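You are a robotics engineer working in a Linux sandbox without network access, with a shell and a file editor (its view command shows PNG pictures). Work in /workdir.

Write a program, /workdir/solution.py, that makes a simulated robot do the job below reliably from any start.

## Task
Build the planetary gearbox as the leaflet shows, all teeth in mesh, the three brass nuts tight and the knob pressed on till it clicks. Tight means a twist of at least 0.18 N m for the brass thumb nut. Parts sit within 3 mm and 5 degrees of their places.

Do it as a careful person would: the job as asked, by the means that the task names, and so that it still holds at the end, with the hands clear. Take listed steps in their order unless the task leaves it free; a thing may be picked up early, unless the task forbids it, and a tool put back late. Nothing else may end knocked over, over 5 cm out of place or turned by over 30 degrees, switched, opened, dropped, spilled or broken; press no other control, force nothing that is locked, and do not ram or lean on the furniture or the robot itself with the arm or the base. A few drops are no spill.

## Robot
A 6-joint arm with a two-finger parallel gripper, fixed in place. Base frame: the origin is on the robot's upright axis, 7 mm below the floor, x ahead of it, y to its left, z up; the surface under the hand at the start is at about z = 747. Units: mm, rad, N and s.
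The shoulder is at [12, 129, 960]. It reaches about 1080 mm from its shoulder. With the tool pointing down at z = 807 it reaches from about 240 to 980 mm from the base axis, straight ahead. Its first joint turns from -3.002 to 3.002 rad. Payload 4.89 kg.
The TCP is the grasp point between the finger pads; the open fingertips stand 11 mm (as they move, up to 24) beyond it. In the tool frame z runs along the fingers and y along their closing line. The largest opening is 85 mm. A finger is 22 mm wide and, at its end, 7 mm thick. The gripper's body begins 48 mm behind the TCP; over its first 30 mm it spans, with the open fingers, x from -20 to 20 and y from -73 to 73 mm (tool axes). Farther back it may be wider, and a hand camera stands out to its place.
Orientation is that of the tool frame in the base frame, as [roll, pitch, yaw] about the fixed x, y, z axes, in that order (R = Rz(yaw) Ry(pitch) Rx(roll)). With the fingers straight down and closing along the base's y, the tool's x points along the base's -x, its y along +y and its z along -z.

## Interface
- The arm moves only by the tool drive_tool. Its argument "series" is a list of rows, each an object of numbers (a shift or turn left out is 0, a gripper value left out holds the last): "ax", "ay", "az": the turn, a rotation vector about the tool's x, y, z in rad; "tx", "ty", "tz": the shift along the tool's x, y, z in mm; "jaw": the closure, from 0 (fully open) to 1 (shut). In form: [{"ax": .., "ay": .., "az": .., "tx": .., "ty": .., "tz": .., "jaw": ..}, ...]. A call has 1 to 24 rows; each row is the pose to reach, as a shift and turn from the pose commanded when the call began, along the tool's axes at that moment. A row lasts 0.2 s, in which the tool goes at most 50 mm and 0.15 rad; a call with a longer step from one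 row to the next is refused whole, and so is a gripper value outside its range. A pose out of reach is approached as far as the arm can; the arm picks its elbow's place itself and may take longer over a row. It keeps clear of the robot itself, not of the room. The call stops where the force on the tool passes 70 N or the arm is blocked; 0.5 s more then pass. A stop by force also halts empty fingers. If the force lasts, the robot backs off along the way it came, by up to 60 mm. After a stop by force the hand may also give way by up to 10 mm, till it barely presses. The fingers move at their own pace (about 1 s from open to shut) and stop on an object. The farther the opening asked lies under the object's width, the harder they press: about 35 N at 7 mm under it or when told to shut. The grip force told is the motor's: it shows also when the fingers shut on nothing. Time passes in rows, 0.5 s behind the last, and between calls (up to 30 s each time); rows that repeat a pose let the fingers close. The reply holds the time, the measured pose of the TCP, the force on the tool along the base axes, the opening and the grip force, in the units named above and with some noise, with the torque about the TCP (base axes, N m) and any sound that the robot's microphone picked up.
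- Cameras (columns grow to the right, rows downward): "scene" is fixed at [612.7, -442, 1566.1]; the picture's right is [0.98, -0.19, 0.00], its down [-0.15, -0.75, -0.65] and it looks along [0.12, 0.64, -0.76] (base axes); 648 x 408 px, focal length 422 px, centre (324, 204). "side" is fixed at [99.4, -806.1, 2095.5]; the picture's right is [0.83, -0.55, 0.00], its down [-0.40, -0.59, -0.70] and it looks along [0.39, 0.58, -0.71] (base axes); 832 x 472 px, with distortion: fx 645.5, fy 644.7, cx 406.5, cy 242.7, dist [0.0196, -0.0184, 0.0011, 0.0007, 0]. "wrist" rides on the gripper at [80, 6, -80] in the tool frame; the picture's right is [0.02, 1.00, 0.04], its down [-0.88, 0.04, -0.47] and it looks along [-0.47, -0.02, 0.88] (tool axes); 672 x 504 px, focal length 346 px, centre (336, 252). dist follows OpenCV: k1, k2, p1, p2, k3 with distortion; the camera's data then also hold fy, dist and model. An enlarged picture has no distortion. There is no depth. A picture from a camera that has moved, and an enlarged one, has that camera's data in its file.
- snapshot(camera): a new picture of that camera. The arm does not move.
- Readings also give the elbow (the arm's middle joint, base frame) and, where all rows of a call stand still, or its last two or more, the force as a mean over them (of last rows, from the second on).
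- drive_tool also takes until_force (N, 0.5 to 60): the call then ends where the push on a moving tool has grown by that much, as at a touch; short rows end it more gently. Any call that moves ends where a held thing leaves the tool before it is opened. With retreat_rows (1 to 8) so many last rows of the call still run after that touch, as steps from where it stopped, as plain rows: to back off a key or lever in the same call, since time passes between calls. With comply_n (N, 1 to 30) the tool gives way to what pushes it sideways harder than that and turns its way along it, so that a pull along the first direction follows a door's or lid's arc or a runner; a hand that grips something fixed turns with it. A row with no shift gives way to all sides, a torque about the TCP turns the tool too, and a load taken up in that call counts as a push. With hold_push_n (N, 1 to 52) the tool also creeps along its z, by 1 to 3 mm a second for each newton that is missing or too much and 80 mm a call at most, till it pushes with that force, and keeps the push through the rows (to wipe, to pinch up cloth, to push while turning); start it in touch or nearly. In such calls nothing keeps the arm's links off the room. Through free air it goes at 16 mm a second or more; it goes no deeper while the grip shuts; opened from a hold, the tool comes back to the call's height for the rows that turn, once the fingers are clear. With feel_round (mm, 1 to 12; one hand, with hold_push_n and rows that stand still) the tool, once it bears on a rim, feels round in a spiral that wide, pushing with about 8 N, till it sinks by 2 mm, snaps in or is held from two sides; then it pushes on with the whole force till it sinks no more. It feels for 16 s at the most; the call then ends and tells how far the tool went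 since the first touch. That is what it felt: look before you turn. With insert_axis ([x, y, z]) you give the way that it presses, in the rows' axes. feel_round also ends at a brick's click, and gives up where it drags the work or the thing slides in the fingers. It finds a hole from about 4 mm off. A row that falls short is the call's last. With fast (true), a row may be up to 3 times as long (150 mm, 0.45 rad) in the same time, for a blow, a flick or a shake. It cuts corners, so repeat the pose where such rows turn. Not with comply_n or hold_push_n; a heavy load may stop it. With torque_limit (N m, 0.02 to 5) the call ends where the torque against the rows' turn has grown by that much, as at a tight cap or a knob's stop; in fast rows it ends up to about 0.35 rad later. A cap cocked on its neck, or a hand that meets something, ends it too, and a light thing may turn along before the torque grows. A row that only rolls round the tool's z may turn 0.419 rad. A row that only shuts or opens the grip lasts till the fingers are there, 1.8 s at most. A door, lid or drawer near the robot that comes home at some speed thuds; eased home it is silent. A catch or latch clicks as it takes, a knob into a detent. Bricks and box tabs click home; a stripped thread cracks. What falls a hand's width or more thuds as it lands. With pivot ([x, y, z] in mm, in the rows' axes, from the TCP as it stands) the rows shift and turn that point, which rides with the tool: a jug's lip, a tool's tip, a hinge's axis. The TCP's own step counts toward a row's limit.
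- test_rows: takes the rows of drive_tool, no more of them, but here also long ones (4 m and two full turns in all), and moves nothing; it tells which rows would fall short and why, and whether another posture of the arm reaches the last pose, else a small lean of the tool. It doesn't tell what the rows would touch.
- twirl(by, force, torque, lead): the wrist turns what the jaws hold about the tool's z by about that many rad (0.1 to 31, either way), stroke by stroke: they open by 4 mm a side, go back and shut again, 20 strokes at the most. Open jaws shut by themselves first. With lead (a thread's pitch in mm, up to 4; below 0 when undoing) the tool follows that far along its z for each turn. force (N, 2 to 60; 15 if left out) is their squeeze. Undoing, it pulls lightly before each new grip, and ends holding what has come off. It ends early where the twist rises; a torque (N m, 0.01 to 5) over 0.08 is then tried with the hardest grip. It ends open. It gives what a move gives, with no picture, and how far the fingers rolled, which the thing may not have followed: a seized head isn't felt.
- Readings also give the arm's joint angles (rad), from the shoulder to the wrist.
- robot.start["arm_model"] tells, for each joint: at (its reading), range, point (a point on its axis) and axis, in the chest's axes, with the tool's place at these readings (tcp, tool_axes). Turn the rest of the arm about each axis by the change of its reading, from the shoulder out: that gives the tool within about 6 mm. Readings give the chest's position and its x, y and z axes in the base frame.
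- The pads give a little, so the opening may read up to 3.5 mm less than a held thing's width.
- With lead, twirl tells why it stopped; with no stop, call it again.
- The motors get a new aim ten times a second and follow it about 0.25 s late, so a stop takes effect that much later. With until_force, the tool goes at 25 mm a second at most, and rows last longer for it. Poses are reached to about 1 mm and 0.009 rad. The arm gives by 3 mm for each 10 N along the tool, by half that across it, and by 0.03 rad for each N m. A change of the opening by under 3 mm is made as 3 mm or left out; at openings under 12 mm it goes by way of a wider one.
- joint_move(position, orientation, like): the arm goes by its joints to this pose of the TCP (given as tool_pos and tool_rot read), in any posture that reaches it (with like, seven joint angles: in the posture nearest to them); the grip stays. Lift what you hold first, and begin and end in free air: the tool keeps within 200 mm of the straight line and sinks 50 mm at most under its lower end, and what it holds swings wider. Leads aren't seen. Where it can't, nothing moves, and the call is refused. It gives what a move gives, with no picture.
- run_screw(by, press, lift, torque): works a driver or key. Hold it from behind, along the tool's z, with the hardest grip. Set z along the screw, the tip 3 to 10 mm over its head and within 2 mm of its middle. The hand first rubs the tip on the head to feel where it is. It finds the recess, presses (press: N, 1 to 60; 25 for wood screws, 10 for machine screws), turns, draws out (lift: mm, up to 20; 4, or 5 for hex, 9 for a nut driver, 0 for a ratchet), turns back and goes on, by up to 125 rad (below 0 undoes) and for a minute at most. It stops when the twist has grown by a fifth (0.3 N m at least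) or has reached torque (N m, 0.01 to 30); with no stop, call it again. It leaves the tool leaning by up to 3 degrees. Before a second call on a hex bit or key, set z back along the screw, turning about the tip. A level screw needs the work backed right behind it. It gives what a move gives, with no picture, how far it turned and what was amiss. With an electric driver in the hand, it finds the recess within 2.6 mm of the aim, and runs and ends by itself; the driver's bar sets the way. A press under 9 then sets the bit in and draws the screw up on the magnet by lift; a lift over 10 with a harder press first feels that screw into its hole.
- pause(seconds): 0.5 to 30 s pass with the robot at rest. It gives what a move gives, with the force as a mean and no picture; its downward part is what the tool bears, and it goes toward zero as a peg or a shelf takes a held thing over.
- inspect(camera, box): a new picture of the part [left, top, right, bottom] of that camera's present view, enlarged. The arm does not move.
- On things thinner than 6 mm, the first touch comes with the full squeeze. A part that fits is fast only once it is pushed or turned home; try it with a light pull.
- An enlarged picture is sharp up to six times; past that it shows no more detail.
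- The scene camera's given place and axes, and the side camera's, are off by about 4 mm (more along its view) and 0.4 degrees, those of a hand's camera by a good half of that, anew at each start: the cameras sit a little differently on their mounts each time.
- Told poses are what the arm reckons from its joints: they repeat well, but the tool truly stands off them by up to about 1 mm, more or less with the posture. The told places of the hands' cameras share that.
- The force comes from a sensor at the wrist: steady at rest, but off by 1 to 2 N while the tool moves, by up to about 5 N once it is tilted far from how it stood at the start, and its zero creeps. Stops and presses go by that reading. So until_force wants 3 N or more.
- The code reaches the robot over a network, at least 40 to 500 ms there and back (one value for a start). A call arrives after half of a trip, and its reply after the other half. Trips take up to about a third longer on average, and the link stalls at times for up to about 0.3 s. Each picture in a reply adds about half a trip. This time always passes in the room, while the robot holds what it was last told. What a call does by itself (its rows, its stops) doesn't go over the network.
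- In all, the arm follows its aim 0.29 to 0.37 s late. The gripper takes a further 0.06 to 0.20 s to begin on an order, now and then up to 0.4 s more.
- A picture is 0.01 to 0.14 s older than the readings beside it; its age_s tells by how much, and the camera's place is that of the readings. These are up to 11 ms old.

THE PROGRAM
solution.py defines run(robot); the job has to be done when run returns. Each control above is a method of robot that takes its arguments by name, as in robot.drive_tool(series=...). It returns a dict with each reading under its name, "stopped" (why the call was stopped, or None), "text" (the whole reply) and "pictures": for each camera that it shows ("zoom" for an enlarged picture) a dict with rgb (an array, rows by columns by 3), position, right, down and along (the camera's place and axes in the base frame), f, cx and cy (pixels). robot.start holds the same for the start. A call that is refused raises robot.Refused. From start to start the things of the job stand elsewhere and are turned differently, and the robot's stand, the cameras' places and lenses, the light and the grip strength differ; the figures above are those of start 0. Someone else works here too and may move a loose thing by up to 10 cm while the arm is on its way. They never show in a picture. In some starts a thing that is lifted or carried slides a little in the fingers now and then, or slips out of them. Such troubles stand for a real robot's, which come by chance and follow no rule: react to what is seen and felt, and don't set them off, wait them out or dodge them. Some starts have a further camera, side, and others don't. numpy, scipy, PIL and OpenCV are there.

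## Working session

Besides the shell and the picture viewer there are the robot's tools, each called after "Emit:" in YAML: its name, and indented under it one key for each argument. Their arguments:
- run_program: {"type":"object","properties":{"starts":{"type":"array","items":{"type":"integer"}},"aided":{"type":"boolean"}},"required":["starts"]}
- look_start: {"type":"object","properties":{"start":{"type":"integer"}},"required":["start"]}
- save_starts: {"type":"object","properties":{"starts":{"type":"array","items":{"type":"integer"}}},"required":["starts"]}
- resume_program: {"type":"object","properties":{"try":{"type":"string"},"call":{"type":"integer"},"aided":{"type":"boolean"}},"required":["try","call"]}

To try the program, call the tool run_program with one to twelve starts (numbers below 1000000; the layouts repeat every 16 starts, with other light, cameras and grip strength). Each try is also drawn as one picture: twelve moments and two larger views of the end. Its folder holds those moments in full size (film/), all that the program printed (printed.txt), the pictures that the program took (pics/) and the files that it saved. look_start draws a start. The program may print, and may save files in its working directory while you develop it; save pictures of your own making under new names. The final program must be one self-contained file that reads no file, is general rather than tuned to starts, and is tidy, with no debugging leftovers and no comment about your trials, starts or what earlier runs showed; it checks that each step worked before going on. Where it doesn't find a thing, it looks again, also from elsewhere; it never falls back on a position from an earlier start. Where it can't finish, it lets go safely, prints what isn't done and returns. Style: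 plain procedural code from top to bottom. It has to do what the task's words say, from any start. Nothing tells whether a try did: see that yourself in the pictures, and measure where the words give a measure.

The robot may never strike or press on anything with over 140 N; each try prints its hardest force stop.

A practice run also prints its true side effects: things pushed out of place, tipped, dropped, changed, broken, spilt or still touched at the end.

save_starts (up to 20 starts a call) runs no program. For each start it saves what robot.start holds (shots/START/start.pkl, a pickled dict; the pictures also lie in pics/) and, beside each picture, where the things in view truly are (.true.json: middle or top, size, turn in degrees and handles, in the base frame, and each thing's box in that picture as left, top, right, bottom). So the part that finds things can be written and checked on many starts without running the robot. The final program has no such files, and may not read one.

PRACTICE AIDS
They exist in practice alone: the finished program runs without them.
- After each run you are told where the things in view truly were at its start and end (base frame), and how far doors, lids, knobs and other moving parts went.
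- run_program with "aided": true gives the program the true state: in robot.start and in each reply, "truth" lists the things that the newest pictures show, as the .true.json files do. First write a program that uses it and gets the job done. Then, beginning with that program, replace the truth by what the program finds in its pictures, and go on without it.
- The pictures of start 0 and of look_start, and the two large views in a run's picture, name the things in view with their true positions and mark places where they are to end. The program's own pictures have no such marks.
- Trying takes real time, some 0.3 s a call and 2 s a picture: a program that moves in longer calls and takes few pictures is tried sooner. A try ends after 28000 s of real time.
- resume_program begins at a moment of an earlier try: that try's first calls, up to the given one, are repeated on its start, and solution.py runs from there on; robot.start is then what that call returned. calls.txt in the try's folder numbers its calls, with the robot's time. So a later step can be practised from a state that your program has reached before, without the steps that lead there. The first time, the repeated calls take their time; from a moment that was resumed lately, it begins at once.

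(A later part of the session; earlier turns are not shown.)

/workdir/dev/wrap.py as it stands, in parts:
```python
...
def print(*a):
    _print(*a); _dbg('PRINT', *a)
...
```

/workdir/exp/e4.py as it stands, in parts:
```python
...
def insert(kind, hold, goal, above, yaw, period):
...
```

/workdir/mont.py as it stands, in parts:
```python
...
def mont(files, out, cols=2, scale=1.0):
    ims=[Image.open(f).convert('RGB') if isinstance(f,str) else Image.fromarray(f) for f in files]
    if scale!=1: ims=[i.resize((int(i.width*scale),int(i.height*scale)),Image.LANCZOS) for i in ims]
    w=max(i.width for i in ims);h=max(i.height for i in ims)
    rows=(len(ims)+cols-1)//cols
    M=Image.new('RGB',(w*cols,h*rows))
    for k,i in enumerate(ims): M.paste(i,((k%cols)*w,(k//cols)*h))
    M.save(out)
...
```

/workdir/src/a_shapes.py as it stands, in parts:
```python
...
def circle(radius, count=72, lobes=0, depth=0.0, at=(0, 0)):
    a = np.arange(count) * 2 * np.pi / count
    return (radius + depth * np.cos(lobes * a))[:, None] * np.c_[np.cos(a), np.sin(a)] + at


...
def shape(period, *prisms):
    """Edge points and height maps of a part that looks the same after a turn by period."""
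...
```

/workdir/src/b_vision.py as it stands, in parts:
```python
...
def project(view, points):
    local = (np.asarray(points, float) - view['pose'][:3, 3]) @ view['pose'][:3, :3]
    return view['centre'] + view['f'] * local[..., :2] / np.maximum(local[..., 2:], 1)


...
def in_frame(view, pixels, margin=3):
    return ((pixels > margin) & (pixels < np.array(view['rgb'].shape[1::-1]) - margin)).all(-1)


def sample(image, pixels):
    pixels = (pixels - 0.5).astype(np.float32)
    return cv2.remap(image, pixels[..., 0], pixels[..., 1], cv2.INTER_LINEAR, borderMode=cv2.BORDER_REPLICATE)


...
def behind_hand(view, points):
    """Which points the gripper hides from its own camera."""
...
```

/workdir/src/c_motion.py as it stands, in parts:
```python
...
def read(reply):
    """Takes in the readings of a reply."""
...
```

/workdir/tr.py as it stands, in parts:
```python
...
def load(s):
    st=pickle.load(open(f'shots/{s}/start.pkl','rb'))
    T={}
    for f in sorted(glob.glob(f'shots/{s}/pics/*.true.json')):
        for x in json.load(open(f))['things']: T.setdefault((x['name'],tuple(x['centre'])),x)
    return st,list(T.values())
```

```bash
cd /workdir && cat src/c_motion.py src/d_job.py exp/e4.py dev/wrap.py mk.sh dev/short.sed mont.py tr.py
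```

```text
# ---------------------------------------------------------------- moving the arm

DOWN = np.diag([-1.0, 1.0, -1.0, 1.0])
GIVE = 0.4


def hand(point, yaw, lean=0.0):
    """Tool pose, fingers down and leaning toward yaw; the camera looks toward yaw too."""
    return shift(*point) @ turn(z=yaw) @ turn(y=-lean) @ DOWN


def hand_yaw(tool):
    return yaw_of(tool @ DOWN)


def outward(point):
    """The direction from the arm's upright axis to the point."""
    x, y = np.asarray(point)[:2] - now['shoulder'][:2]
    return np.arctan2(y, x)


def spare_reach(tool):
    """How much farther the arm could stretch at this tool pose."""
    arm = now['arm']
    wrist = apply(tool, [0, 0, -arm['hand']]) - now['shoulder']
    pan = np.arctan2(wrist[1], wrist[0]) - np.arcsin(min(1, arm['aside'] / np.hypot(*wrist[:2])))
    aside = heading(pan + np.pi / 2)
    return arm['length'] - np.linalg.norm(wrist - arm['aside'] * aside - arm['wrist'] * unit(np.cross(tool[:3, 2], aside)))


def read(reply):
    """Takes in the readings of a reply."""
    tool = shift(*reply['tool_pos'])
    tool[:3, :3] = Rotation.from_euler('xyz', reply['tool_rot']).as_matrix()
    now.update(tool=tool, opening=reply['opening'], force=np.array(reply['contact_force']),
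               grip_force=reply['grip_force'])
    now['clicked'] = now.get('clicked', False) or 'click' in reply['text']
    return reply


def drive(poses, opening=None, **options):
    """Takes the tool through the poses, one a row. Returns why it was stopped, or None."""
    for first in range(0, len(poses), 24):
        rows = []
        for pose in poses[first:first + 24]:
            step = inverse(now['aim']) @ pose
            rows.append(dict(zip(('tx', 'ty', 'tz', 'ax', 'ay', 'az'), np.r_[step[:3, 3], rotvec(step)].tolist())))
        if opening is not None:
            rows[0]['jaw'] = float(np.clip(1 - opening / 85, 0, 1))
        reply = read(now['robot'].drive_tool(series=rows, **options))
        now['aim'] = poses[first:first + 24][-1]
        if reply['stopped'] or 'hold_push_n' in options or 'comply_n' in options:
            now['aim'] = now['tool']
        if reply['stopped']:
            return reply['stopped']
    return None


def line(start, end, step=45.0):
    """Poses from start to end; the wrist turns the way that keeps it off its stops."""
    yaws = [hand_yaw(p) for p in (start, end)]
    leans = [rotvec(p @ DOWN @ turn(z=-yaw)) for p, yaw in zip((start, end), yaws)]
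    a, b = (np.r_[p[:3, 3], lean, yaw] for p, lean, yaw in zip((start, end), leans, yaws))
    count = int(max(np.linalg.norm((b - a)[:3]) / step, np.linalg.norm((b - a)[3:]) / 0.135)) + 1
    return [shift(*v[:3]) @ turn(*v[3:6]) @ turn(z=v[6]) @ DOWN for v in np.linspace(a, b, count + 1)[1:]]


def go(*ends, step=45.0, rest=1, opening=None, **options):
    """Goes straight from pose to pose and rests at the last."""
    poses = [now['aim']]
    for end in ends:
        poses += line(poses[-1], end, step)
    return drive(poses[1:] + poses[-1:] * rest, opening, **options)


def at_height(tool, z):
    return shift(z=z - tool[2, 3]) @ tool


def travel(end, opening=None, hanging=0.0):
    """Goes up, across over everything on the bench, and down."""
    z = now['bench'] + now['tallest'] + 24 + hanging + 12
    start = now['aim']
    if start[2, 3] < z - 1 and opening is not None:
        go(at_height(start, z), rest=0)
    corners = [at_height(p, z) for p in (now['aim'], end) if p[2, 3] < z - 1]
    return go(*corners, end, opening=opening)


def settle(tool, point=(0, 0, 24), within=0.25):
    """Brings a point of the tool level with where the pose puts it. The arm ignores very small
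    steps, so each try swings out a little and back."""
    for _ in range(7):
        error = tool[:3, :3].T @ (apply(now['tool'], point) - apply(tool, point))
        wrong = (np.abs(error) > within) * [1, 1, 0]
        if not wrong.any():
            return None
        now['aim'] = now['aim'] @ shift(*(wrong * error * np.where(np.abs(error) > 0.6, 0.8, 0.5)))
        stopped = drive([tool @ shift(*(wrong * np.sign(error) * -2.5)), tool, tool])
        if stopped:
            return stopped
    return None


def set_fingers(opening):
    drive([now['aim']] * 2, opening)


# ---------------------------------------------------------------- getting one's bearings

LYING = (5, 5, 0.7, 0.004, 0.004, 0.2)
FREE = (3, 3, 3, 0.1, 0.1, 0.2)


def begin(robot):
    now.clear()
    start = read(robot.start)
    model = start['arm_model']
    points, axes = np.array(model['point']), np.array(model['axis'])
    links = np.diff(points, axis=0)
    wrist = points[5] + axes[5] * (links[5] @ axes[5])
    now.update(
        robot=robot, aim=now['tool'], scale=1.0, bench=740.0, tallest=66.0, camera_error=np.eye(4),
        cameras={name: view_of(picture) for name, picture in start['pictures'].items()},
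        shoulder=points[0] + start['chest position'], built={}, loose=[],
        arm=dict(length=np.linalg.norm(np.cross(links[2:4], axes[1]), axis=1).sum(),
                 aside=(wrist - points[0]) @ axes[1], wrist=abs(links[5] @ axes[5]),
                 hand=np.linalg.norm(model['tcp'] - wrist)))
    now['mount'] = inverse(now['tool']) @ now['cameras']['wrist']['told']


def calibrate(ring):
    """Finds the hand camera's true seat, the kit's scale and the bench's height from views of the ring."""
    views, spots, facing = [], [], outward(ring[:3, 3])
    for yaw, lean, height in ((0, 0, 130), (-1.5, 0, 100), (0, 0.35, 100), (1.5, 0, 100)):
        point = ring[:3, 3] + [0, 0, height] - (15 + 130 * lean) * heading(facing + yaw)
        tool = hand(point, facing + yaw, lean)
        tool = shift(*(min(0, spare_reach(tool) - 25) * heading(facing))) @ tool
        travel(tool, 85)
        views.append(look_at('ring', ring, 25 if not views else 8))
        ring, matched = locate('ring', ring, views[-1], 25 if len(views) == 1 else 12, (10, 10, 20, 0.004, 0.004, 0.2))
        spots.append(ring)
    eyes = [v['pose'][:3, 3] for v in views]
    slopes = np.concatenate([np.c_[np.eye(3), eye - spot[:3, 3]] for eye, spot in zip(eyes, spots)])
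    solved = np.linalg.lstsq(slopes, np.concatenate(eyes), rcond=None)[0]
    ring, now['scale'] = shift(*solved[:3]) @ turn(z=yaw_of(ring)), now['scale'] * solved[3]

    def model(x, view):
        seen = dict(view, pose=view['told'] @ shift(*x[:3]) @ turn(*x[3:6]))
        return seen, shift(*x[6:9]) @ ring @ turn(*x[9:12]), now['scale'] + x[12]

    x, matched = adjust('ring', views, model, [2, 2, 3] + [0.005] * 3 + [5, 5, 5, 0.002, 0.002, 0.05, 0.03],
                        (3, 2.5, 2, 1.5, 1, 0.6, 0.5))
    _, ring, now['scale'] = model(x, views[0])
    now.update(camera_error=shift(*x[:3]) @ turn(*x[3:6]), bench=ring[2, 3])
    _dbg('calib', x, matched, now['scale'], _ps(ring))
    return ring


NAMES = {'gearbox base': 'base', 'ring gear': 'ring', 'sun gear': 'sun', 'planet gear': 'planet', 'planet carrier': 'carrier', 'shaft bush': 'bush', 'brass thumb nut': 'nut', 'drive knob': 'knob'}
# width, height of the fingertips over the foot, offset of the grip (ahead, left)
GRIPS = dict(ring=(16.5, 6.5, 0, 67.8), sun=(12, 25, 0, 0), planet=(22, 13.7, 0, 0), carrier=(20, 1.5, 30, 0), nut=(25.4, 6.5, 0, 0), bush=(26, 7.5, 4, 0), knob=(35.5, 14, 0, 0))
def pick(kind, pose, yaw):
    k = now['scale']; width, tip, ahead, left = (v * k for v in GRIPS[kind])
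    h = SHAPES[kind]['height'] * k
    travel(hand(pose[:3, 3] + [0, 0, max(h + 35, 2 * SHAPES[kind]['radius'] - 40)], yaw), 85 if kind in ('ring', 'carrier') else 60)
    pose, m = locate(kind, pose, look_at(kind, pose, 12), 12, LYING)
    if kind in ('carrier', 'knob'): yaw += wrap(yaw_of(pose) - yaw, SHAPES[kind]['period'])
    if kind == 'ring': yaw += wrap(yaw_of(pose) + np.pi / 42 - yaw - np.pi / 2, SHAPES[kind]['period'])
    tool = hand(pose[:3, 3] + ahead * heading(yaw) + left * heading(yaw + np.pi / 2) + [0, 0, tip + fingertip(width)], yaw)
    go(shift(z=h - tip + 6) @ tool, opening=width + 12, rest=2)
    settle(shift(z=h - tip + 6) @ tool)
    go(tool, step=10)
    set_fingers(0)
    hold = inverse(now['tool']) @ pose
    go(shift(z=30) @ tool, step=10)
    return in_hand(kind, hold)
def in_hand(kind, hold):
    pose = now['tool'] @ hold
    p, m = fit(kind, pose, [look_at(kind, pose)], (2, 1, 2, .03, .05, .1), frame=now['tool'] @ shift(z=20))
    h2 = inverse(now['tool']) @ p
    _dbg('   in hand', kind, h2[:3, 3], 'change', (h2 - hold)[:3, 3], np.degrees(rotvec(h2 @ inverse(hold))))
    return h2
def insert(kind, hold, goal, above, yaw, period):
    goal = goal @ turn(z=np.round(wrap(yaw - hand_yaw(goal @ inverse(hold))) / period) * period)
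    travel(shift(z=above) @ goal @ inverse(hold), hanging=hold[2, 3] - 24)
    hold = in_hand(kind, hold)
    go(shift(z=above) @ goal @ inverse(hold))
    settle(shift(z=above) @ goal @ inverse(hold), hold[:3, 3])
    _dbg('   before', _ps(inverse(goal) @ now['tool'] @ hold))
    go(shift(z=-3) @ goal @ inverse(hold), step=3, rest=0, until_force=6)
    _dbg('   after', _ps(inverse(goal) @ now['tool'] @ hold))
    if (now['tool'] @ hold)[2, 3] > goal[2, 3] + 1.2 and kind not in ('nut',):
        hold = in_hand(kind, hold)
        go(shift(z=-8) @ goal @ inverse(hold), step=2, rest=0, until_force=15)
        _dbg('   after2', _ps(inverse(goal) @ now['tool'] @ hold))
    return hold, goal
def leave(name, kind, goal):
    set_fingers(GRIPS[kind][0] * now['scale'] + 4)
    go(shift(z=45) @ now['aim'], step=15)
    if kind == 'ring': go(hand(goal[:3, 3] + [0, 0, 100], hand_yaw(now['aim'])))
    set_fingers(85)
    p, m = locate(kind, goal, look_at(kind, goal), 3, FREE, list(now['built'].values()))
    _dbg('   placed', kind, _ps(inverse(goal) @ p))
    now['built'][name] = (kind, p); _snap(name)
def run(robot):
    begin(robot)
    P = {}
    for t in TRUTH:
        if t['name'] in NAMES: P.setdefault(NAMES[t['name']], []).append(shift(*t['centre'][:2], 740))
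    ring = calibrate(P['ring'][0]); k = now['scale']
    for v in P.values():
        for p in v: p[2, 3] = now['bench']
    base = P['base'][0]; f = outward(base[:3, 3]); views = []
    for yaw in (1.2, -1.2, 0):
        travel(hand(base[:3, 3] + [0, 0, 105], f + yaw))
        views.append(look_at('base', base, 15))
        if len(views) == 1: base, m = locate('base', base, views[0], 10, LYING, step=2)
        views.append(look(base[:3, 3] + [0, 0, 35], 48))
        fit('base', base, views[-1:], LYING); fit('base', base, views[-2:-1], LYING)
    base, m = fit('base', base, views, LYING)
    base = shift(*base[:3, 3]) @ turn(z=yaw_of(base))
    B = now['built']; B['base'] = ('base', base)
    hold = pick('ring', ring, outward(ring[:3, 3]) + .5)
    yaw = f + wrap(yaw_of(base) + np.pi / 3 - np.pi / 2 - f, 2 * np.pi / 3)
    hold, goal = insert('ring', hold, base @ shift(z=FLOOR * k), 9, yaw, .001); leave('ring', 'ring', goal)
    hold = pick('sun', P['sun'][0], outward(P['sun'][0][:3, 3]))
    a = yaw_of(base); ring_phase = 42 * (yaw_of(B['ring'][1]) - a)
    hold, goal = insert('sun', hold, base @ shift(z=FLOOR * k) @ turn(z=-ring_phase / 12), 15, yaw + np.pi / 6, np.pi / 6); leave('sun', 'sun', goal)
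    now['tallest'] = 70 * k
    for i in range(3):
        hold = pick('planet', P['planet'][i], outward(P['planet'][i][:3, 3]))
        a = yaw_of(base) + i * 2 * np.pi / 3
        rp = wrap(42 * (yaw_of(B['ring'][1]) - a)); sp = wrap(-12 * (yaw_of(B['sun'][1]) - a)); _dbg('phases', rp, sp)
        goal = base @ turn(z=i * 2 * np.pi / 3) @ shift(STUD_CIRCLE * k, 0, FLOOR * k) @ turn(z=(rp + wrap(sp - rp) / 2) / 15)
        hold, goal = insert('planet', hold, goal, 45, f, 2 * np.pi / 15); leave(f'planet{i}', 'planet', goal)
    hold = pick('carrier', P['carrier'][0], outward(P['carrier'][0][:3, 3]))
    hold, goal = insert('carrier', hold, base @ shift(z=SHOULDER * k), 32, f, 2 * np.pi / 3); leave('carrier', 'carrier', goal)
    for i in range(3):
        hold = pick('nut', P['nut'][i], outward(P['nut'][i][:3, 3]))
        goal = base @ turn(z=i * 2 * np.pi / 3) @ shift(STUD_CIRCLE * k, 0, (SHOULDER + 8) * k)
        hold, goal = insert('nut', hold, goal, 15, f, .001)
        _snap(f'nutpre{i}')
        for j in range(4):
            r = read(robot.twirl(by=31 if j else 6, force=15, torque=.26, lead=1.0)); now['aim'] = now['tool']
            fit('nut', now['tool'] @ hold, [look_at('nut', now['tool'] @ hold)], FREE)
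            if r['stopped']: break
        leave(f'nut{i}', 'nut', goal)
    hold = pick('bush', P['bush'][0], outward(P['bush'][0][:3, 3]))
    yaw = f + wrap(yaw_of(base) - f, 2 * np.pi / 3)
    hold, goal = insert('bush', hold, base @ shift(z=(SHOULDER + 2.95) * k), 29, yaw, .001); leave('bush', 'bush', goal)
    hold = pick('knob', P['knob'][0], outward(P['knob'][0][:3, 3]))
    hold, goal = insert('knob', hold, base @ shift(z=(FLOOR + 40.55) * k) @ turn(z=yaw_of(B['sun'][1]) - yaw_of(base)), 14, yaw, np.pi / 3)
    go(shift(z=-25) @ goal @ inverse(hold), step=2, rest=0, until_force=50)
    _dbg('   after3', _ps(inverse(goal) @ now['tool'] @ hold))
    leave('knob', 'knob', goal)


# ======== development wrapper ========
import pickle as _pk, time as _tm, sys as _sys
_LOG = []
_ST = dict(call=0, n=0)
class _Rob:
    def __init__(s, r): s.r = r; s.start = r.start; s.Refused = r.Refused
    def __getattr__(s, name):
        f = getattr(s.r, name)
        def g(**kw):
            r = f(**kw); _ST['call'] += 1
            if 'tool_pos' in r:
                ex = [l for l in r['text'].split('\n') if l.split(':')[0] not in ('time', 'tool_pos', 'tool_rot', 'contact_force', 'moment', 'opening', 'grip_force', 'joint angles', 'elbow', 'chest position', 'chest axes', "joints allow a turn about the tool's z of")]
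                fr = _sys._getframe(1); nm = []
                while fr and len(nm) < 4: nm.append(fr.f_code.co_name); fr = fr.f_back
                line = f"#{_ST['call']} t{r['time']} {name[:5]} {'<'.join(nm[1:])} {r['tool_pos']} F{r['contact_force']} M{r['moment']} op{r['opening']} g{r['grip_force']} { {k: v for k, v in kw.items() if k != 'series'} or ''} {' | '.join(ex)}"
                _F.write(line + '\n'); _F.flush()
            if 'truth' in r and r['truth']: _ST['truth'] = r['truth']
            return r
        return g
def _dbg(*a):
    _F.write(' '.join(str(x) for x in a) + '\n'); _F.flush()
def _ps(p): return f"{p[:3, 3].round(2).tolist()} yaw {np.degrees(yaw_of(p)):.2f} tilt {np.degrees(p[:2, 2]).round(2).tolist()}" + (' FLIP' if p[2, 2] < 0.5 else '')
_enlarge = enlarge
def enlarge(*a, **k):
    v = _enlarge(*a, **k); v['n'] = _ST['call']
    cv2.imwrite(f"v{v['n']:04d}.png", v['rgb'][..., ::-1]) if _SAVE else None
    _LOG.append(('view', {k: x for k, x in v.items() if k not in ('rgb', 'tones')}))
    return v
_fit = fit
def fit(kind, pose, views, spread, *a, **k):
    t = _tm.process_time()
    p, m = _fit(kind, pose, views, spread, *a, **k)
    fr = _sys._getframe(1); nm = []
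    while fr and len(nm) < 3:
        if fr.f_code.co_name[0] != '<': nm.append(fr.f_code.co_name)
        fr = fr.f_back
    if 'spot_parts' not in nm:
        _dbg(f"  fit[{len(_LOG)}]", kind, '<'.join(nm[:2]), [v['n'] for v in views], _ps(p), 'moved', (p - pose)[:3, 3].round(2).tolist(), f'm={m:.2f}')
        _LOG.append(('fit', kind, pose, [v['n'] for v in views], spread, a, k, p, m, now['scale']))
    return p, m
_print = print
def print(*a):
    _print(*a); _dbg('PRINT', *a)
def _snap(tag):
    _pk.dump({k: v for k, v in now.items() if k != 'robot'}, open(f"now_{_ST['call']}_{tag}.pkl", 'wb')); _dbg('SNAP', _ST['call'], tag)
_SAVE = False
_run = run
def run(robot):
    global _F
    _F = open('trace.txt', 'w'); np.set_printoptions(suppress=True, precision=3, linewidth=200)
    try:
        _run(_Rob(robot))
    finally:
        _pk.dump(_LOG, open('log.pkl', 'wb')); _dbg('cpu', _tm.process_time())
#!/bin/bash
# usage: mk.sh start exp.py   -> solution.py with truth of that start
cd /workdir
cat src/a_shapes.py src/b_vision.py src/c_motion.py src/d_job.py $2 dev/wrap.py > solution.py
python3 -c "
from tr import *
print('TRUTH =',[{k:t[k] for k in ('name','centre')} for t in load($1)[1]])" >> solution.py
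s/: the force on the tool changed by as much as was asked; the commanded pose now lies on the row's line, as far along as the tool got/ TOUCH/
s/mean force: \[[^]]*\]//
s/, /,/g
import sys
from PIL import Image
def mont(files, out, cols=2, scale=1.0):
    ims=[Image.open(f).convert('RGB') if isinstance(f,str) else Image.fromarray(f) for f in files]
    if scale!=1: ims=[i.resize((int(i.width*scale),int(i.height*scale)),Image.LANCZOS) for i in ims]
    w=max(i.width for i in ims);h=max(i.height for i in ims)
    rows=(len(ims)+cols-1)//cols
    M=Image.new('RGB',(w*cols,h*rows))
    for k,i in enumerate(ims): M.paste(i,((k%cols)*w,(k//cols)*h))
    M.save(out)
if __name__=='__main__':
    mont(sys.argv[4:],sys.argv[1],int(sys.argv[2]),float(sys.argv[3]))
import json,glob,pickle,numpy as np
OURS=('gearbox base','ring gear','sun gear','planet gear','planet carrier','shaft bush','brass thumb nut','drive knob')
def load(s):
    st=pickle.load(open(f'shots/{s}/start.pkl','rb'))
    T={}
    for f in sorted(glob.glob(f'shots/{s}/pics/*.true.json')):
        for x in json.load(open(f))['things']: T.setdefault((x['name'],tuple(x['centre'])),x)
    return st,list(T.values())
```

```bash
cd /workdir && ls runs runs/008_start3 runs/007_start14 | head -120; cat runs/007_start14/printed.txt | head; python3 -c "
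from tr import *
st,T=load(0)
for t in T: print(t)
print(st.keys())
"
```

```text
runs:
002_start0
004_start0
005_start0
006_start0
007_start14
008_start1
008_start10
008_start12
008_start13
008_start3
008_start9

runs/007_start14:
calls.txt
film
film.png
log.pkl
now_107_planet1.pkl
now_125_planet2.pkl
now_143_carrier.pkl
now_159_nutpre0.pkl
now_169_nut0.pkl
now_188_nutpre1.pkl
now_198_nut1.pkl
now_213_nutpre2.pkl
now_223_nut2.pkl
now_245_bush.pkl
now_265_knob.pkl
now_41_ring.pkl
now_62_sun.pkl
now_86_planet0.pkl
pics
printed.txt
solution.py
trace.txt

runs/008_start3:
calls.txt
film
film.png
log.pkl
pics
printed.txt
solution.py
sweep.pkl
trace.txt
{'name': 'gearbox base', 'centre': [782.0, 184.0, 775.0], 'size': [166.0, 166.0, 56.0], 'yaw': -166.0, 'tilt': 0, 'foot_top_z': [747.0, 803.0], 'box': [300, 187, 387, 256]}
{'name': 'ring gear', 'centre': [716.0, 368.0, 754.0], 'size': [143.0, 143.0, 14.0], 'yaw': -80.0, 'tilt': 0, 'foot_top_z': [747.0, 761.0], 'box': [278, 152, 331, 192]}
{'name': 'sun gear', 'centre': [867.0, -109.0, 771.0], 'size': [39.0, 39.0, 48.0], 'yaw': 48.0, 'tilt': 0, 'foot_top_z': [747.0, 794.0], 'box': [404, 311, 424, 332]}
{'name': 'planet gear', 'centre': [900.0, 482.0, 757.0], 'size': [47.0, 47.0, 21.0], 'yaw': 95.0, 'tilt': 0, 'foot_top_z': [747.0, 768.0], 'box': [351, 130, 368, 143]}
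{'name': 'planet gear', 'centre': [601.0, 541.0, 757.0], 'size': [47.0, 47.0, 21.0], 'yaw': 101.0, 'tilt': 0, 'foot_top_z': [747.0, 768.0], 'box': [249, 130, 265, 143]}
{'name': 'planet gear', 'centre': [778.0, 510.0, 757.0], 'size': [47.0, 47.0, 21.0], 'yaw': 169.0, 'tilt': 0, 'foot_top_z': [747.0, 768.0], 'box': [310, 129, 325, 142]}
{'name': 'planet carrier', 'centre': [900.0, 30.0, 751.0], 'size': [85.0, 76.0, 8.0], 'yaw': 165.0, 'tilt': 0, 'foot_top_z': [747.0, 754.0], 'box': [389, 248, 426, 279]}
{'name': 'shaft bush', 'centre': [718.0, -134.0, 754.0], 'size': [24.0, 24.0, 14.0], 'yaw': 102.0, 'tilt': 0, 'foot_top_z': [747.0, 761.0], 'box': [341, 340, 353, 353]}
{'name': 'brass thumb nut', 'centre': [775.0, 581.0, 754.0], 'size': [24.0, 24.0, 15.0], 'yaw': 39.0, 'tilt': 0, 'foot_top_z': [747.0, 762.0], 'box': [308, 116, 316, 124]}
{'name': 'brass thumb nut', 'centre': [663.0, 91.0, 754.0], 'size': [24.0, 24.0, 15.0], 'yaw': -145.0, 'tilt': 0, 'foot_top_z': [747.0, 762.0], 'box': [296, 251, 307, 262]}
{'name': 'brass thumb nut', 'centre': [867.0, -184.0, 754.0], 'size': [24.0, 24.0, 15.0], 'yaw': 35.0, 'tilt': 0, 'foot_top_z': [747.0, 762.0], 'box': [421, 350, 434, 364]}
{'name': 'drive knob', 'centre': [707.0, 0.0, 760.0], 'size': [37.0, 36.0, 25.0], 'yaw': 141.0, 'tilt': 0, 'foot_top_z': [747.0, 772.0], 'box': [320, 277, 336, 295]}
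dict_keys(['stopped', 'text', 'time', 'tool_pos', 'tool_rot', 'contact_force', 'moment', 'opening', 'grip_force', 'joint angles', 'elbow', 'chest position', 'chest axes', 'pictures', 'arm_model'])
```

View /workdir/start0/pics/000_scene.png

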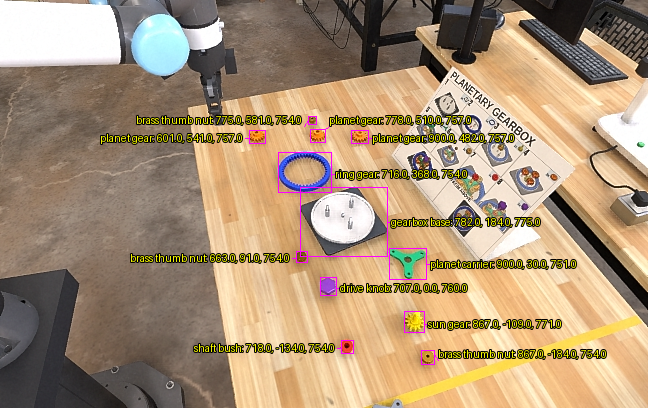

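```bash
cd /workdir && cat exp/e5.py && python3 -c "
import pickle
from mont import mont
ims=[]
for s in (3,9,10,13,12,1):
    D=pickle.load(open(f'runs/008_start{s}/sweep.pkl','rb'))
    print(s,[ (len(d[1]),len(d[2])) for d in D], D[0][0].keys())
    ims+=[D[2][0]['rgb']]
mont(ims,'tmp/m.png',3,0.8)
"
```

```text
def run(robot):
    begin(robot)
    out = []; done = set()
    for r, a in ((500, -.45), (790, -.55), (790, .05), (790, .65), (500, .5)):
        travel(hand(now['shoulder'] * [1, 1, 0] + r * heading(a) + [0, 0, 1090], a, 0.1 if r > 600 else 0), 0)
        rep = robot.snapshot(camera='wrist'); v = view_of(rep['pictures']['wrist']); v.update(tool=now['tool'], opening=now['opening'])
        zs = []
        for t in rep['truth']:
            key = (t['name'], round(t['centre'][0] / 8), round(t['centre'][1] / 8)); c = np.array(t['centre'])
            uv = project(v, c)
            if key in done or t['name'] in ('leaflet', 'extruder cover') or not in_frame(v, uv, 15) or uv[1] > 340: continue
            done.add(key); z = look(c, max(t['size']) / 2 + 15); del z['tones']; zs.append((t, z))
        out.append((v, rep['truth'], zs))
    _pk.dump(out, open('sweep.pkl', 'wb'))
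3 [(13, 7), (16, 3), (13, 2), (11, 3), (11, 0)] dict_keys(['rgb', 'told', 'pose', 'f', 'centre', 'tool', 'opening'])
9 [(12, 4), (16, 6), (13, 3), (12, 1), (12, 1)] dict_keys(['rgb', 'told', 'pose', 'f', 'centre', 'tool', 'opening'])
10 [(14, 7), (16, 3), (13, 2), (12, 2), (12, 2)] dict_keys(['rgb', 'told', 'pose', 'f', 'centre', 'tool', 'opening'])
13 [(15, 7), (16, 2), (13, 1), (12, 3), (12, 3)] dict_keys(['rgb', 'told', 'pose', 'f', 'centre', 'tool', 'opening'])
12 [(13, 5), (16, 4), (13, 4), (12, 2), (12, 0)] dict_keys(['rgb', 'told', 'pose', 'f', 'centre', 'tool', 'opening'])
1 [(13, 4), (16, 3), (13, 2), (12, 4), (12, 2)] dict_keys(['rgb', 'told', 'pose', 'f', 'centre', 'tool', 'opening'])
```

View /workdir/tmp/m.png

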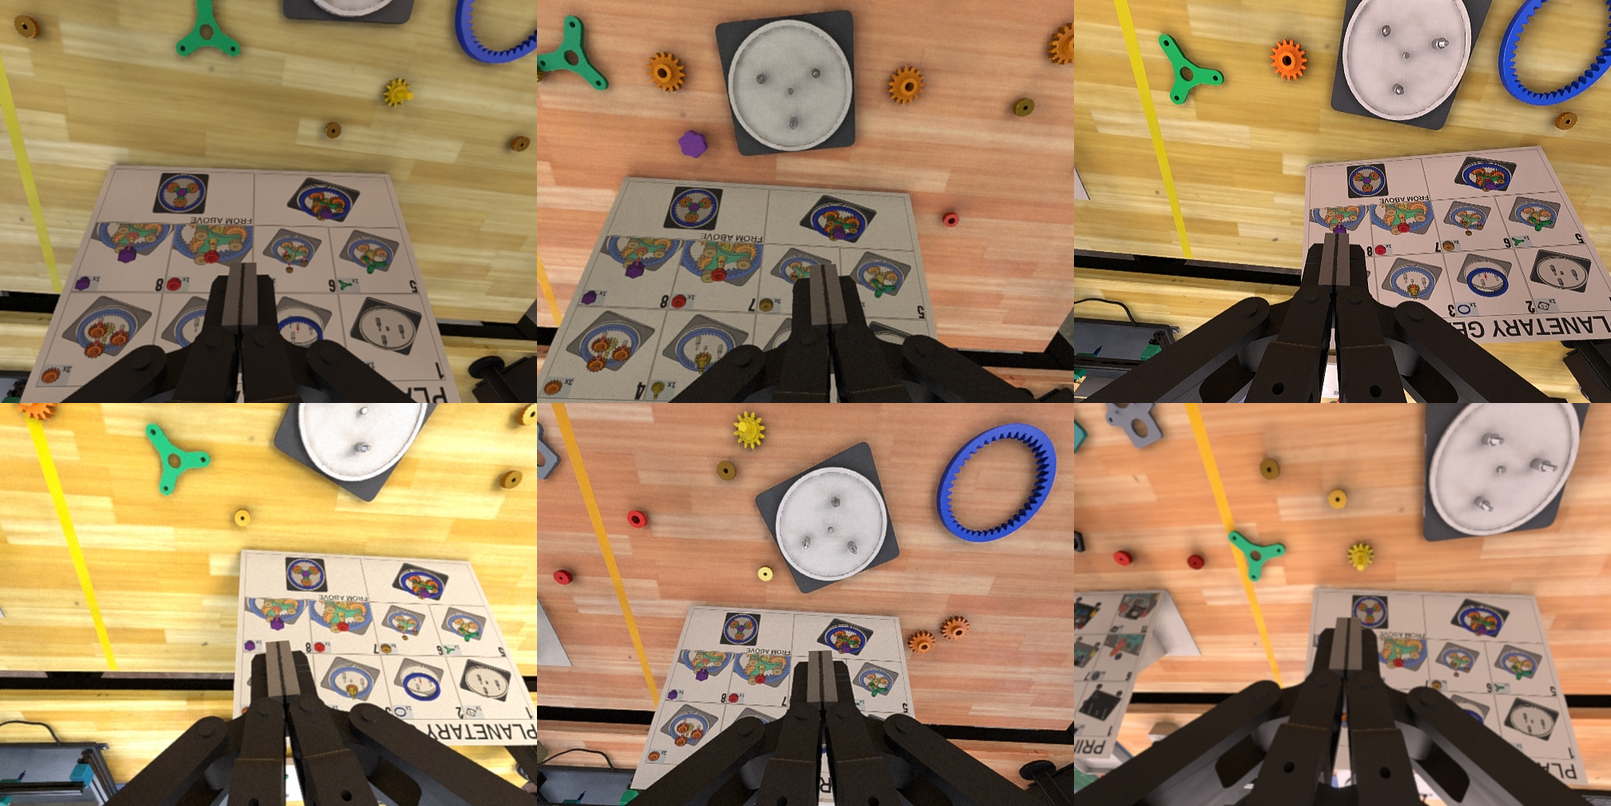

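```bash
cd /workdir && cat > dev/data.py <<'EOF'
import sys; sys.path.insert(0,'/workdir')
import pickle, numpy as np, json, glob
from tr import load
NAMES = {'gearbox base': 'base', 'ring gear': 'ring', 'sun gear': 'sun', 'planet gear': 'planet', 'planet carrier': 'carrier', 'shaft bush': 'bush', 'brass thumb nut': 'nut', 'drive knob': 'knob'}
def src(*names):
    G={}
    exec(compile(''.join(open(f'/workdir/src/{n}.py').read() for n in names),'src','exec'),G); return G
def kb(s):
    T=load(s)[1]; b=[t for t in T if t['name']=='gearbox base'][0]
    return b['size'][0]/176.2, b['foot_top_z'][0]
def sweeps():
    for s in (3,9,10,13,12,1):
        k,b=kb(s)
        for i,(v,T,zs) in enumerate(pickle.load(open(f'/workdir/runs/008_start{s}/sweep.pkl','rb'))):
            yield s,i,k,b,v,T,zs
EOF
cat > tmp/col.py <<'EOF'
import sys; sys.path.insert(0,'/workdir/dev')
from data import *
globals().update(src('a_shapes','b_vision'))
R={}
for s,i,k,b,v,T,zs in sweeps():
    hsv=cv2.cvtColor(v['rgb'].astype(np.float32)/255,cv2.COLOR_RGB2HSV)
    for t in T:
        n=NAMES.get(t['name'],t['name'])
        rz=dict(ring=(71,14.5),sun=(12.5,12),planet=(15,12),carrier=(13,8),nut=(8,16),bush=(9.5,14.5),knob=(10,27)).get(n)
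        if rz is None:
            if 'nut' in n: rz=(8,16)
            else: continue
        p=np.c_[circle(rz[0]*k,24,at=t['centre'][:2]),np.full(24,b+rz[1]*k)]
        uv=project(v,p); ok=in_frame(v,uv)&~behind_hand(v,p)
        if ok.mean()<.9: continue
        c=np.median(sample(v['rgb'].astype(np.float32),uv[None])[0],0)
        h=cv2.cvtColor(c[None,None].astype(np.float32)/255,cv2.COLOR_RGB2HSV)[0,0]
        R.setdefault(n,{}).setdefault(s,[]).append(h)
for n in R:
    print(n)
    for s in R[n]:
        a=np.array(R[n][s]); a[:,0]=np.where(a[:,0]>320,a[:,0]-360,a[:,0]); print('  ',s,len(a),a.min(0).round(2),a.max(0).round(2))
names={}
for s in range(32):
    for t in load(s)[1]: names.setdefault(t['name'],[]).append(t['size'])
for n in names: print(n,len(names[n]),names[n][0])
EOF
python3 tmp/col.py
```

```text
planet
   3 3 [24.64  0.86  0.71] [25.57  0.9   0.76]
   9 6 [28.9   0.87  0.64] [30.67  0.9   0.76]
   10 6 [18.24  0.83  0.84] [20.88  0.88  0.96]
   13 3 [26.13  0.7   0.93] [27.49  0.8   1.  ]
   12 5 [18.52  0.55  0.76] [26.02  0.78  0.81]
   1 3 [24.46  0.77  0.82] [26.    0.81  0.88]
carrier
   3 3 [137.56   0.51   0.46] [144.51   0.66   0.57]
   9 2 [138.13   0.43   0.45] [152.52   0.67   0.55]
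   10 2 [140.05   0.73   0.62] [144.34   0.8    0.63]
   13 3 [144.07   0.59   0.74] [145.68   0.62   0.85]
   12 2 [146.96   0.57   0.62] [151.09   0.65   0.64]
   1 2 [146.79   0.51   0.62] [148.58   0.55   0.66]
bush
   3 2 [1.84 0.72 0.76] [2.49 0.79 0.8 ]
   9 2 [4.55 0.63 0.64] [8.06 0.7  0.81]
   10 2 [-3.53  0.79  0.92] [-2.65  0.81  0.95]
   13 1 [7.76 0.64 1.  ] [7.76 0.64 1.  ]
   12 2 [1.12 0.69 0.81] [1.63 0.75 0.82]
nut
   3 8 [36.07  0.66  0.4 ] [38.55  0.81  0.74]
   9 4 [40.92  0.7   0.43] [45.78  0.76  0.69]
   10 4 [32.06  0.79  0.53] [33.66  0.82  0.77]
   13 6 [38.43  0.66  0.67] [45.27  0.76  1.  ]
   12 8 [31.26  0.44  0.52] [50.17  0.73  0.94]
   1 7 [33.22  0.65  0.53] [37.46  0.77  0.84]
knob
   3 2 [278.7    0.56   0.53] [280.84   0.61   0.56]
   9 2 [280.28   0.51   0.49] [282.42   0.56   0.52]
   10 2 [274.9    0.62   0.67] [276.39   0.69   0.72]
   13 1 [277.77   0.57   0.73] [277.77   0.57   0.73]
   12 1 [273.9    0.59   0.65] [273.9    0.59   0.65]
   1 1 [283.9    0.57   0.61] [283.9    0.57   0.61]
red thumb nut
   3 2 [2.26 0.87 0.55] [2.32 0.88 0.7 ]
   9 2 [8.33 0.9  0.56] [8.38 0.91 0.58]
   10 2 [-4.38  0.9   0.62] [-4.13  0.92  0.76]
   13 2 [4.87 0.88 0.76] [5.45 0.9  0.94]
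   12 2 [1.09 0.79 0.69] [1.31 0.8  0.73]
sun
   3 2 [45.21  0.87  0.59] [45.59  0.88  0.61]
   9 2 [48.04  0.86  0.58] [50.06  0.92  0.58]
   10 1 [41.64  0.95  0.72] [41.64  0.95  0.72]
   13 1 [52.7   0.85  0.94] [52.7   0.85  0.94]
   12 3 [44.99  0.81  0.71] [47.55  0.86  0.73]
   1 2 [43.79  0.77  0.71] [45.09  0.89  0.75]
ring
   3 1 [227.65   0.8    0.68] [227.65   0.8    0.68]
   9 1 [230.58   0.75   0.64] [230.58   0.75   0.64]
   10 1 [225.94   0.82   0.86] [225.94   0.82   0.86]
   13 1 [228.55   0.68   1.  ] [228.55   0.68   1.  ]
   12 2 [228.99   0.67   0.78] [232.23   0.69   0.79]
   1 1 [230.68   0.72   0.78] [230.68   0.72   0.78]
gearbox base 32 [166.0, 166.0, 56.0]
ring gear 32 [143.0, 143.0, 14.0]
sun gear 32 [39.0, 39.0, 48.0]
planet gear 96 [47.0, 47.0, 21.0]
planet carrier 32 [85.0, 76.0, 8.0]
shaft bush 32 [24.0, 24.0, 14.0]
brass thumb nut 96 [24.0, 24.0, 15.0]
drive knob 32 [37.0, 36.0, 25.0]
extruder cover 12 [76.0, 77.0, 13.0]
leaflet 2 [445.0, 204.0, 281.0]
red thumb nut 7 [24.0, 24.0, 15.0]
extruder body 6 [82.0, 78.0, 15.0]
```

```bash
cd /workdir && cat > tmp/det.py <<'EOF'
import sys,time; sys.path.insert(0,'/workdir/dev')
from data import *
from mont import mont
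globals().update(src('a_shapes','b_vision'))
HUES = dict(ring=(228, 25), sun=(47, 14), planet=(24, 12), carrier=(145, 22), nut=(40, 18), bush=(2, 13), knob=(279, 24))
def plan_of(view, z, step=1.5, half=450):
    eye = view['pose'][:3, 3]
    x, y = np.meshgrid(*[np.arange(-half, half, step)] * 2)
    points = np.dstack([x + eye[0], y + eye[1], 0 * x + z])
    return points, project(view, points)
def odd_of(view):
    tones = np.log(cv2.GaussianBlur(view['rgb'].astype(np.float32), (0, 0), 0.8) + 25)
    small = cv2.resize(view['rgb'], None, fx=0.25, fy=0.25, interpolation=cv2.INTER_AREA)
    bench = np.log(cv2.resize(cv2.medianBlur(small, 25), view['rgb'].shape[1::-1]).astype(np.float32) + 25)
    return np.linalg.norm(tones - bench, axis=2)
ims=[]
for s,i,k,b,v,T,zs in sweeps():
    if i==2 or (s,i) in ((13,1),(12,1),(13,4)):
        o=odd_of(v); ims.append(np.dstack([np.clip(o*255,0,255).astype(np.uint8)]*3))
mont(ims,'tmp/m.png',3,0.8)
EOF
python3 tmp/det.py
```

```text
(no output)
```

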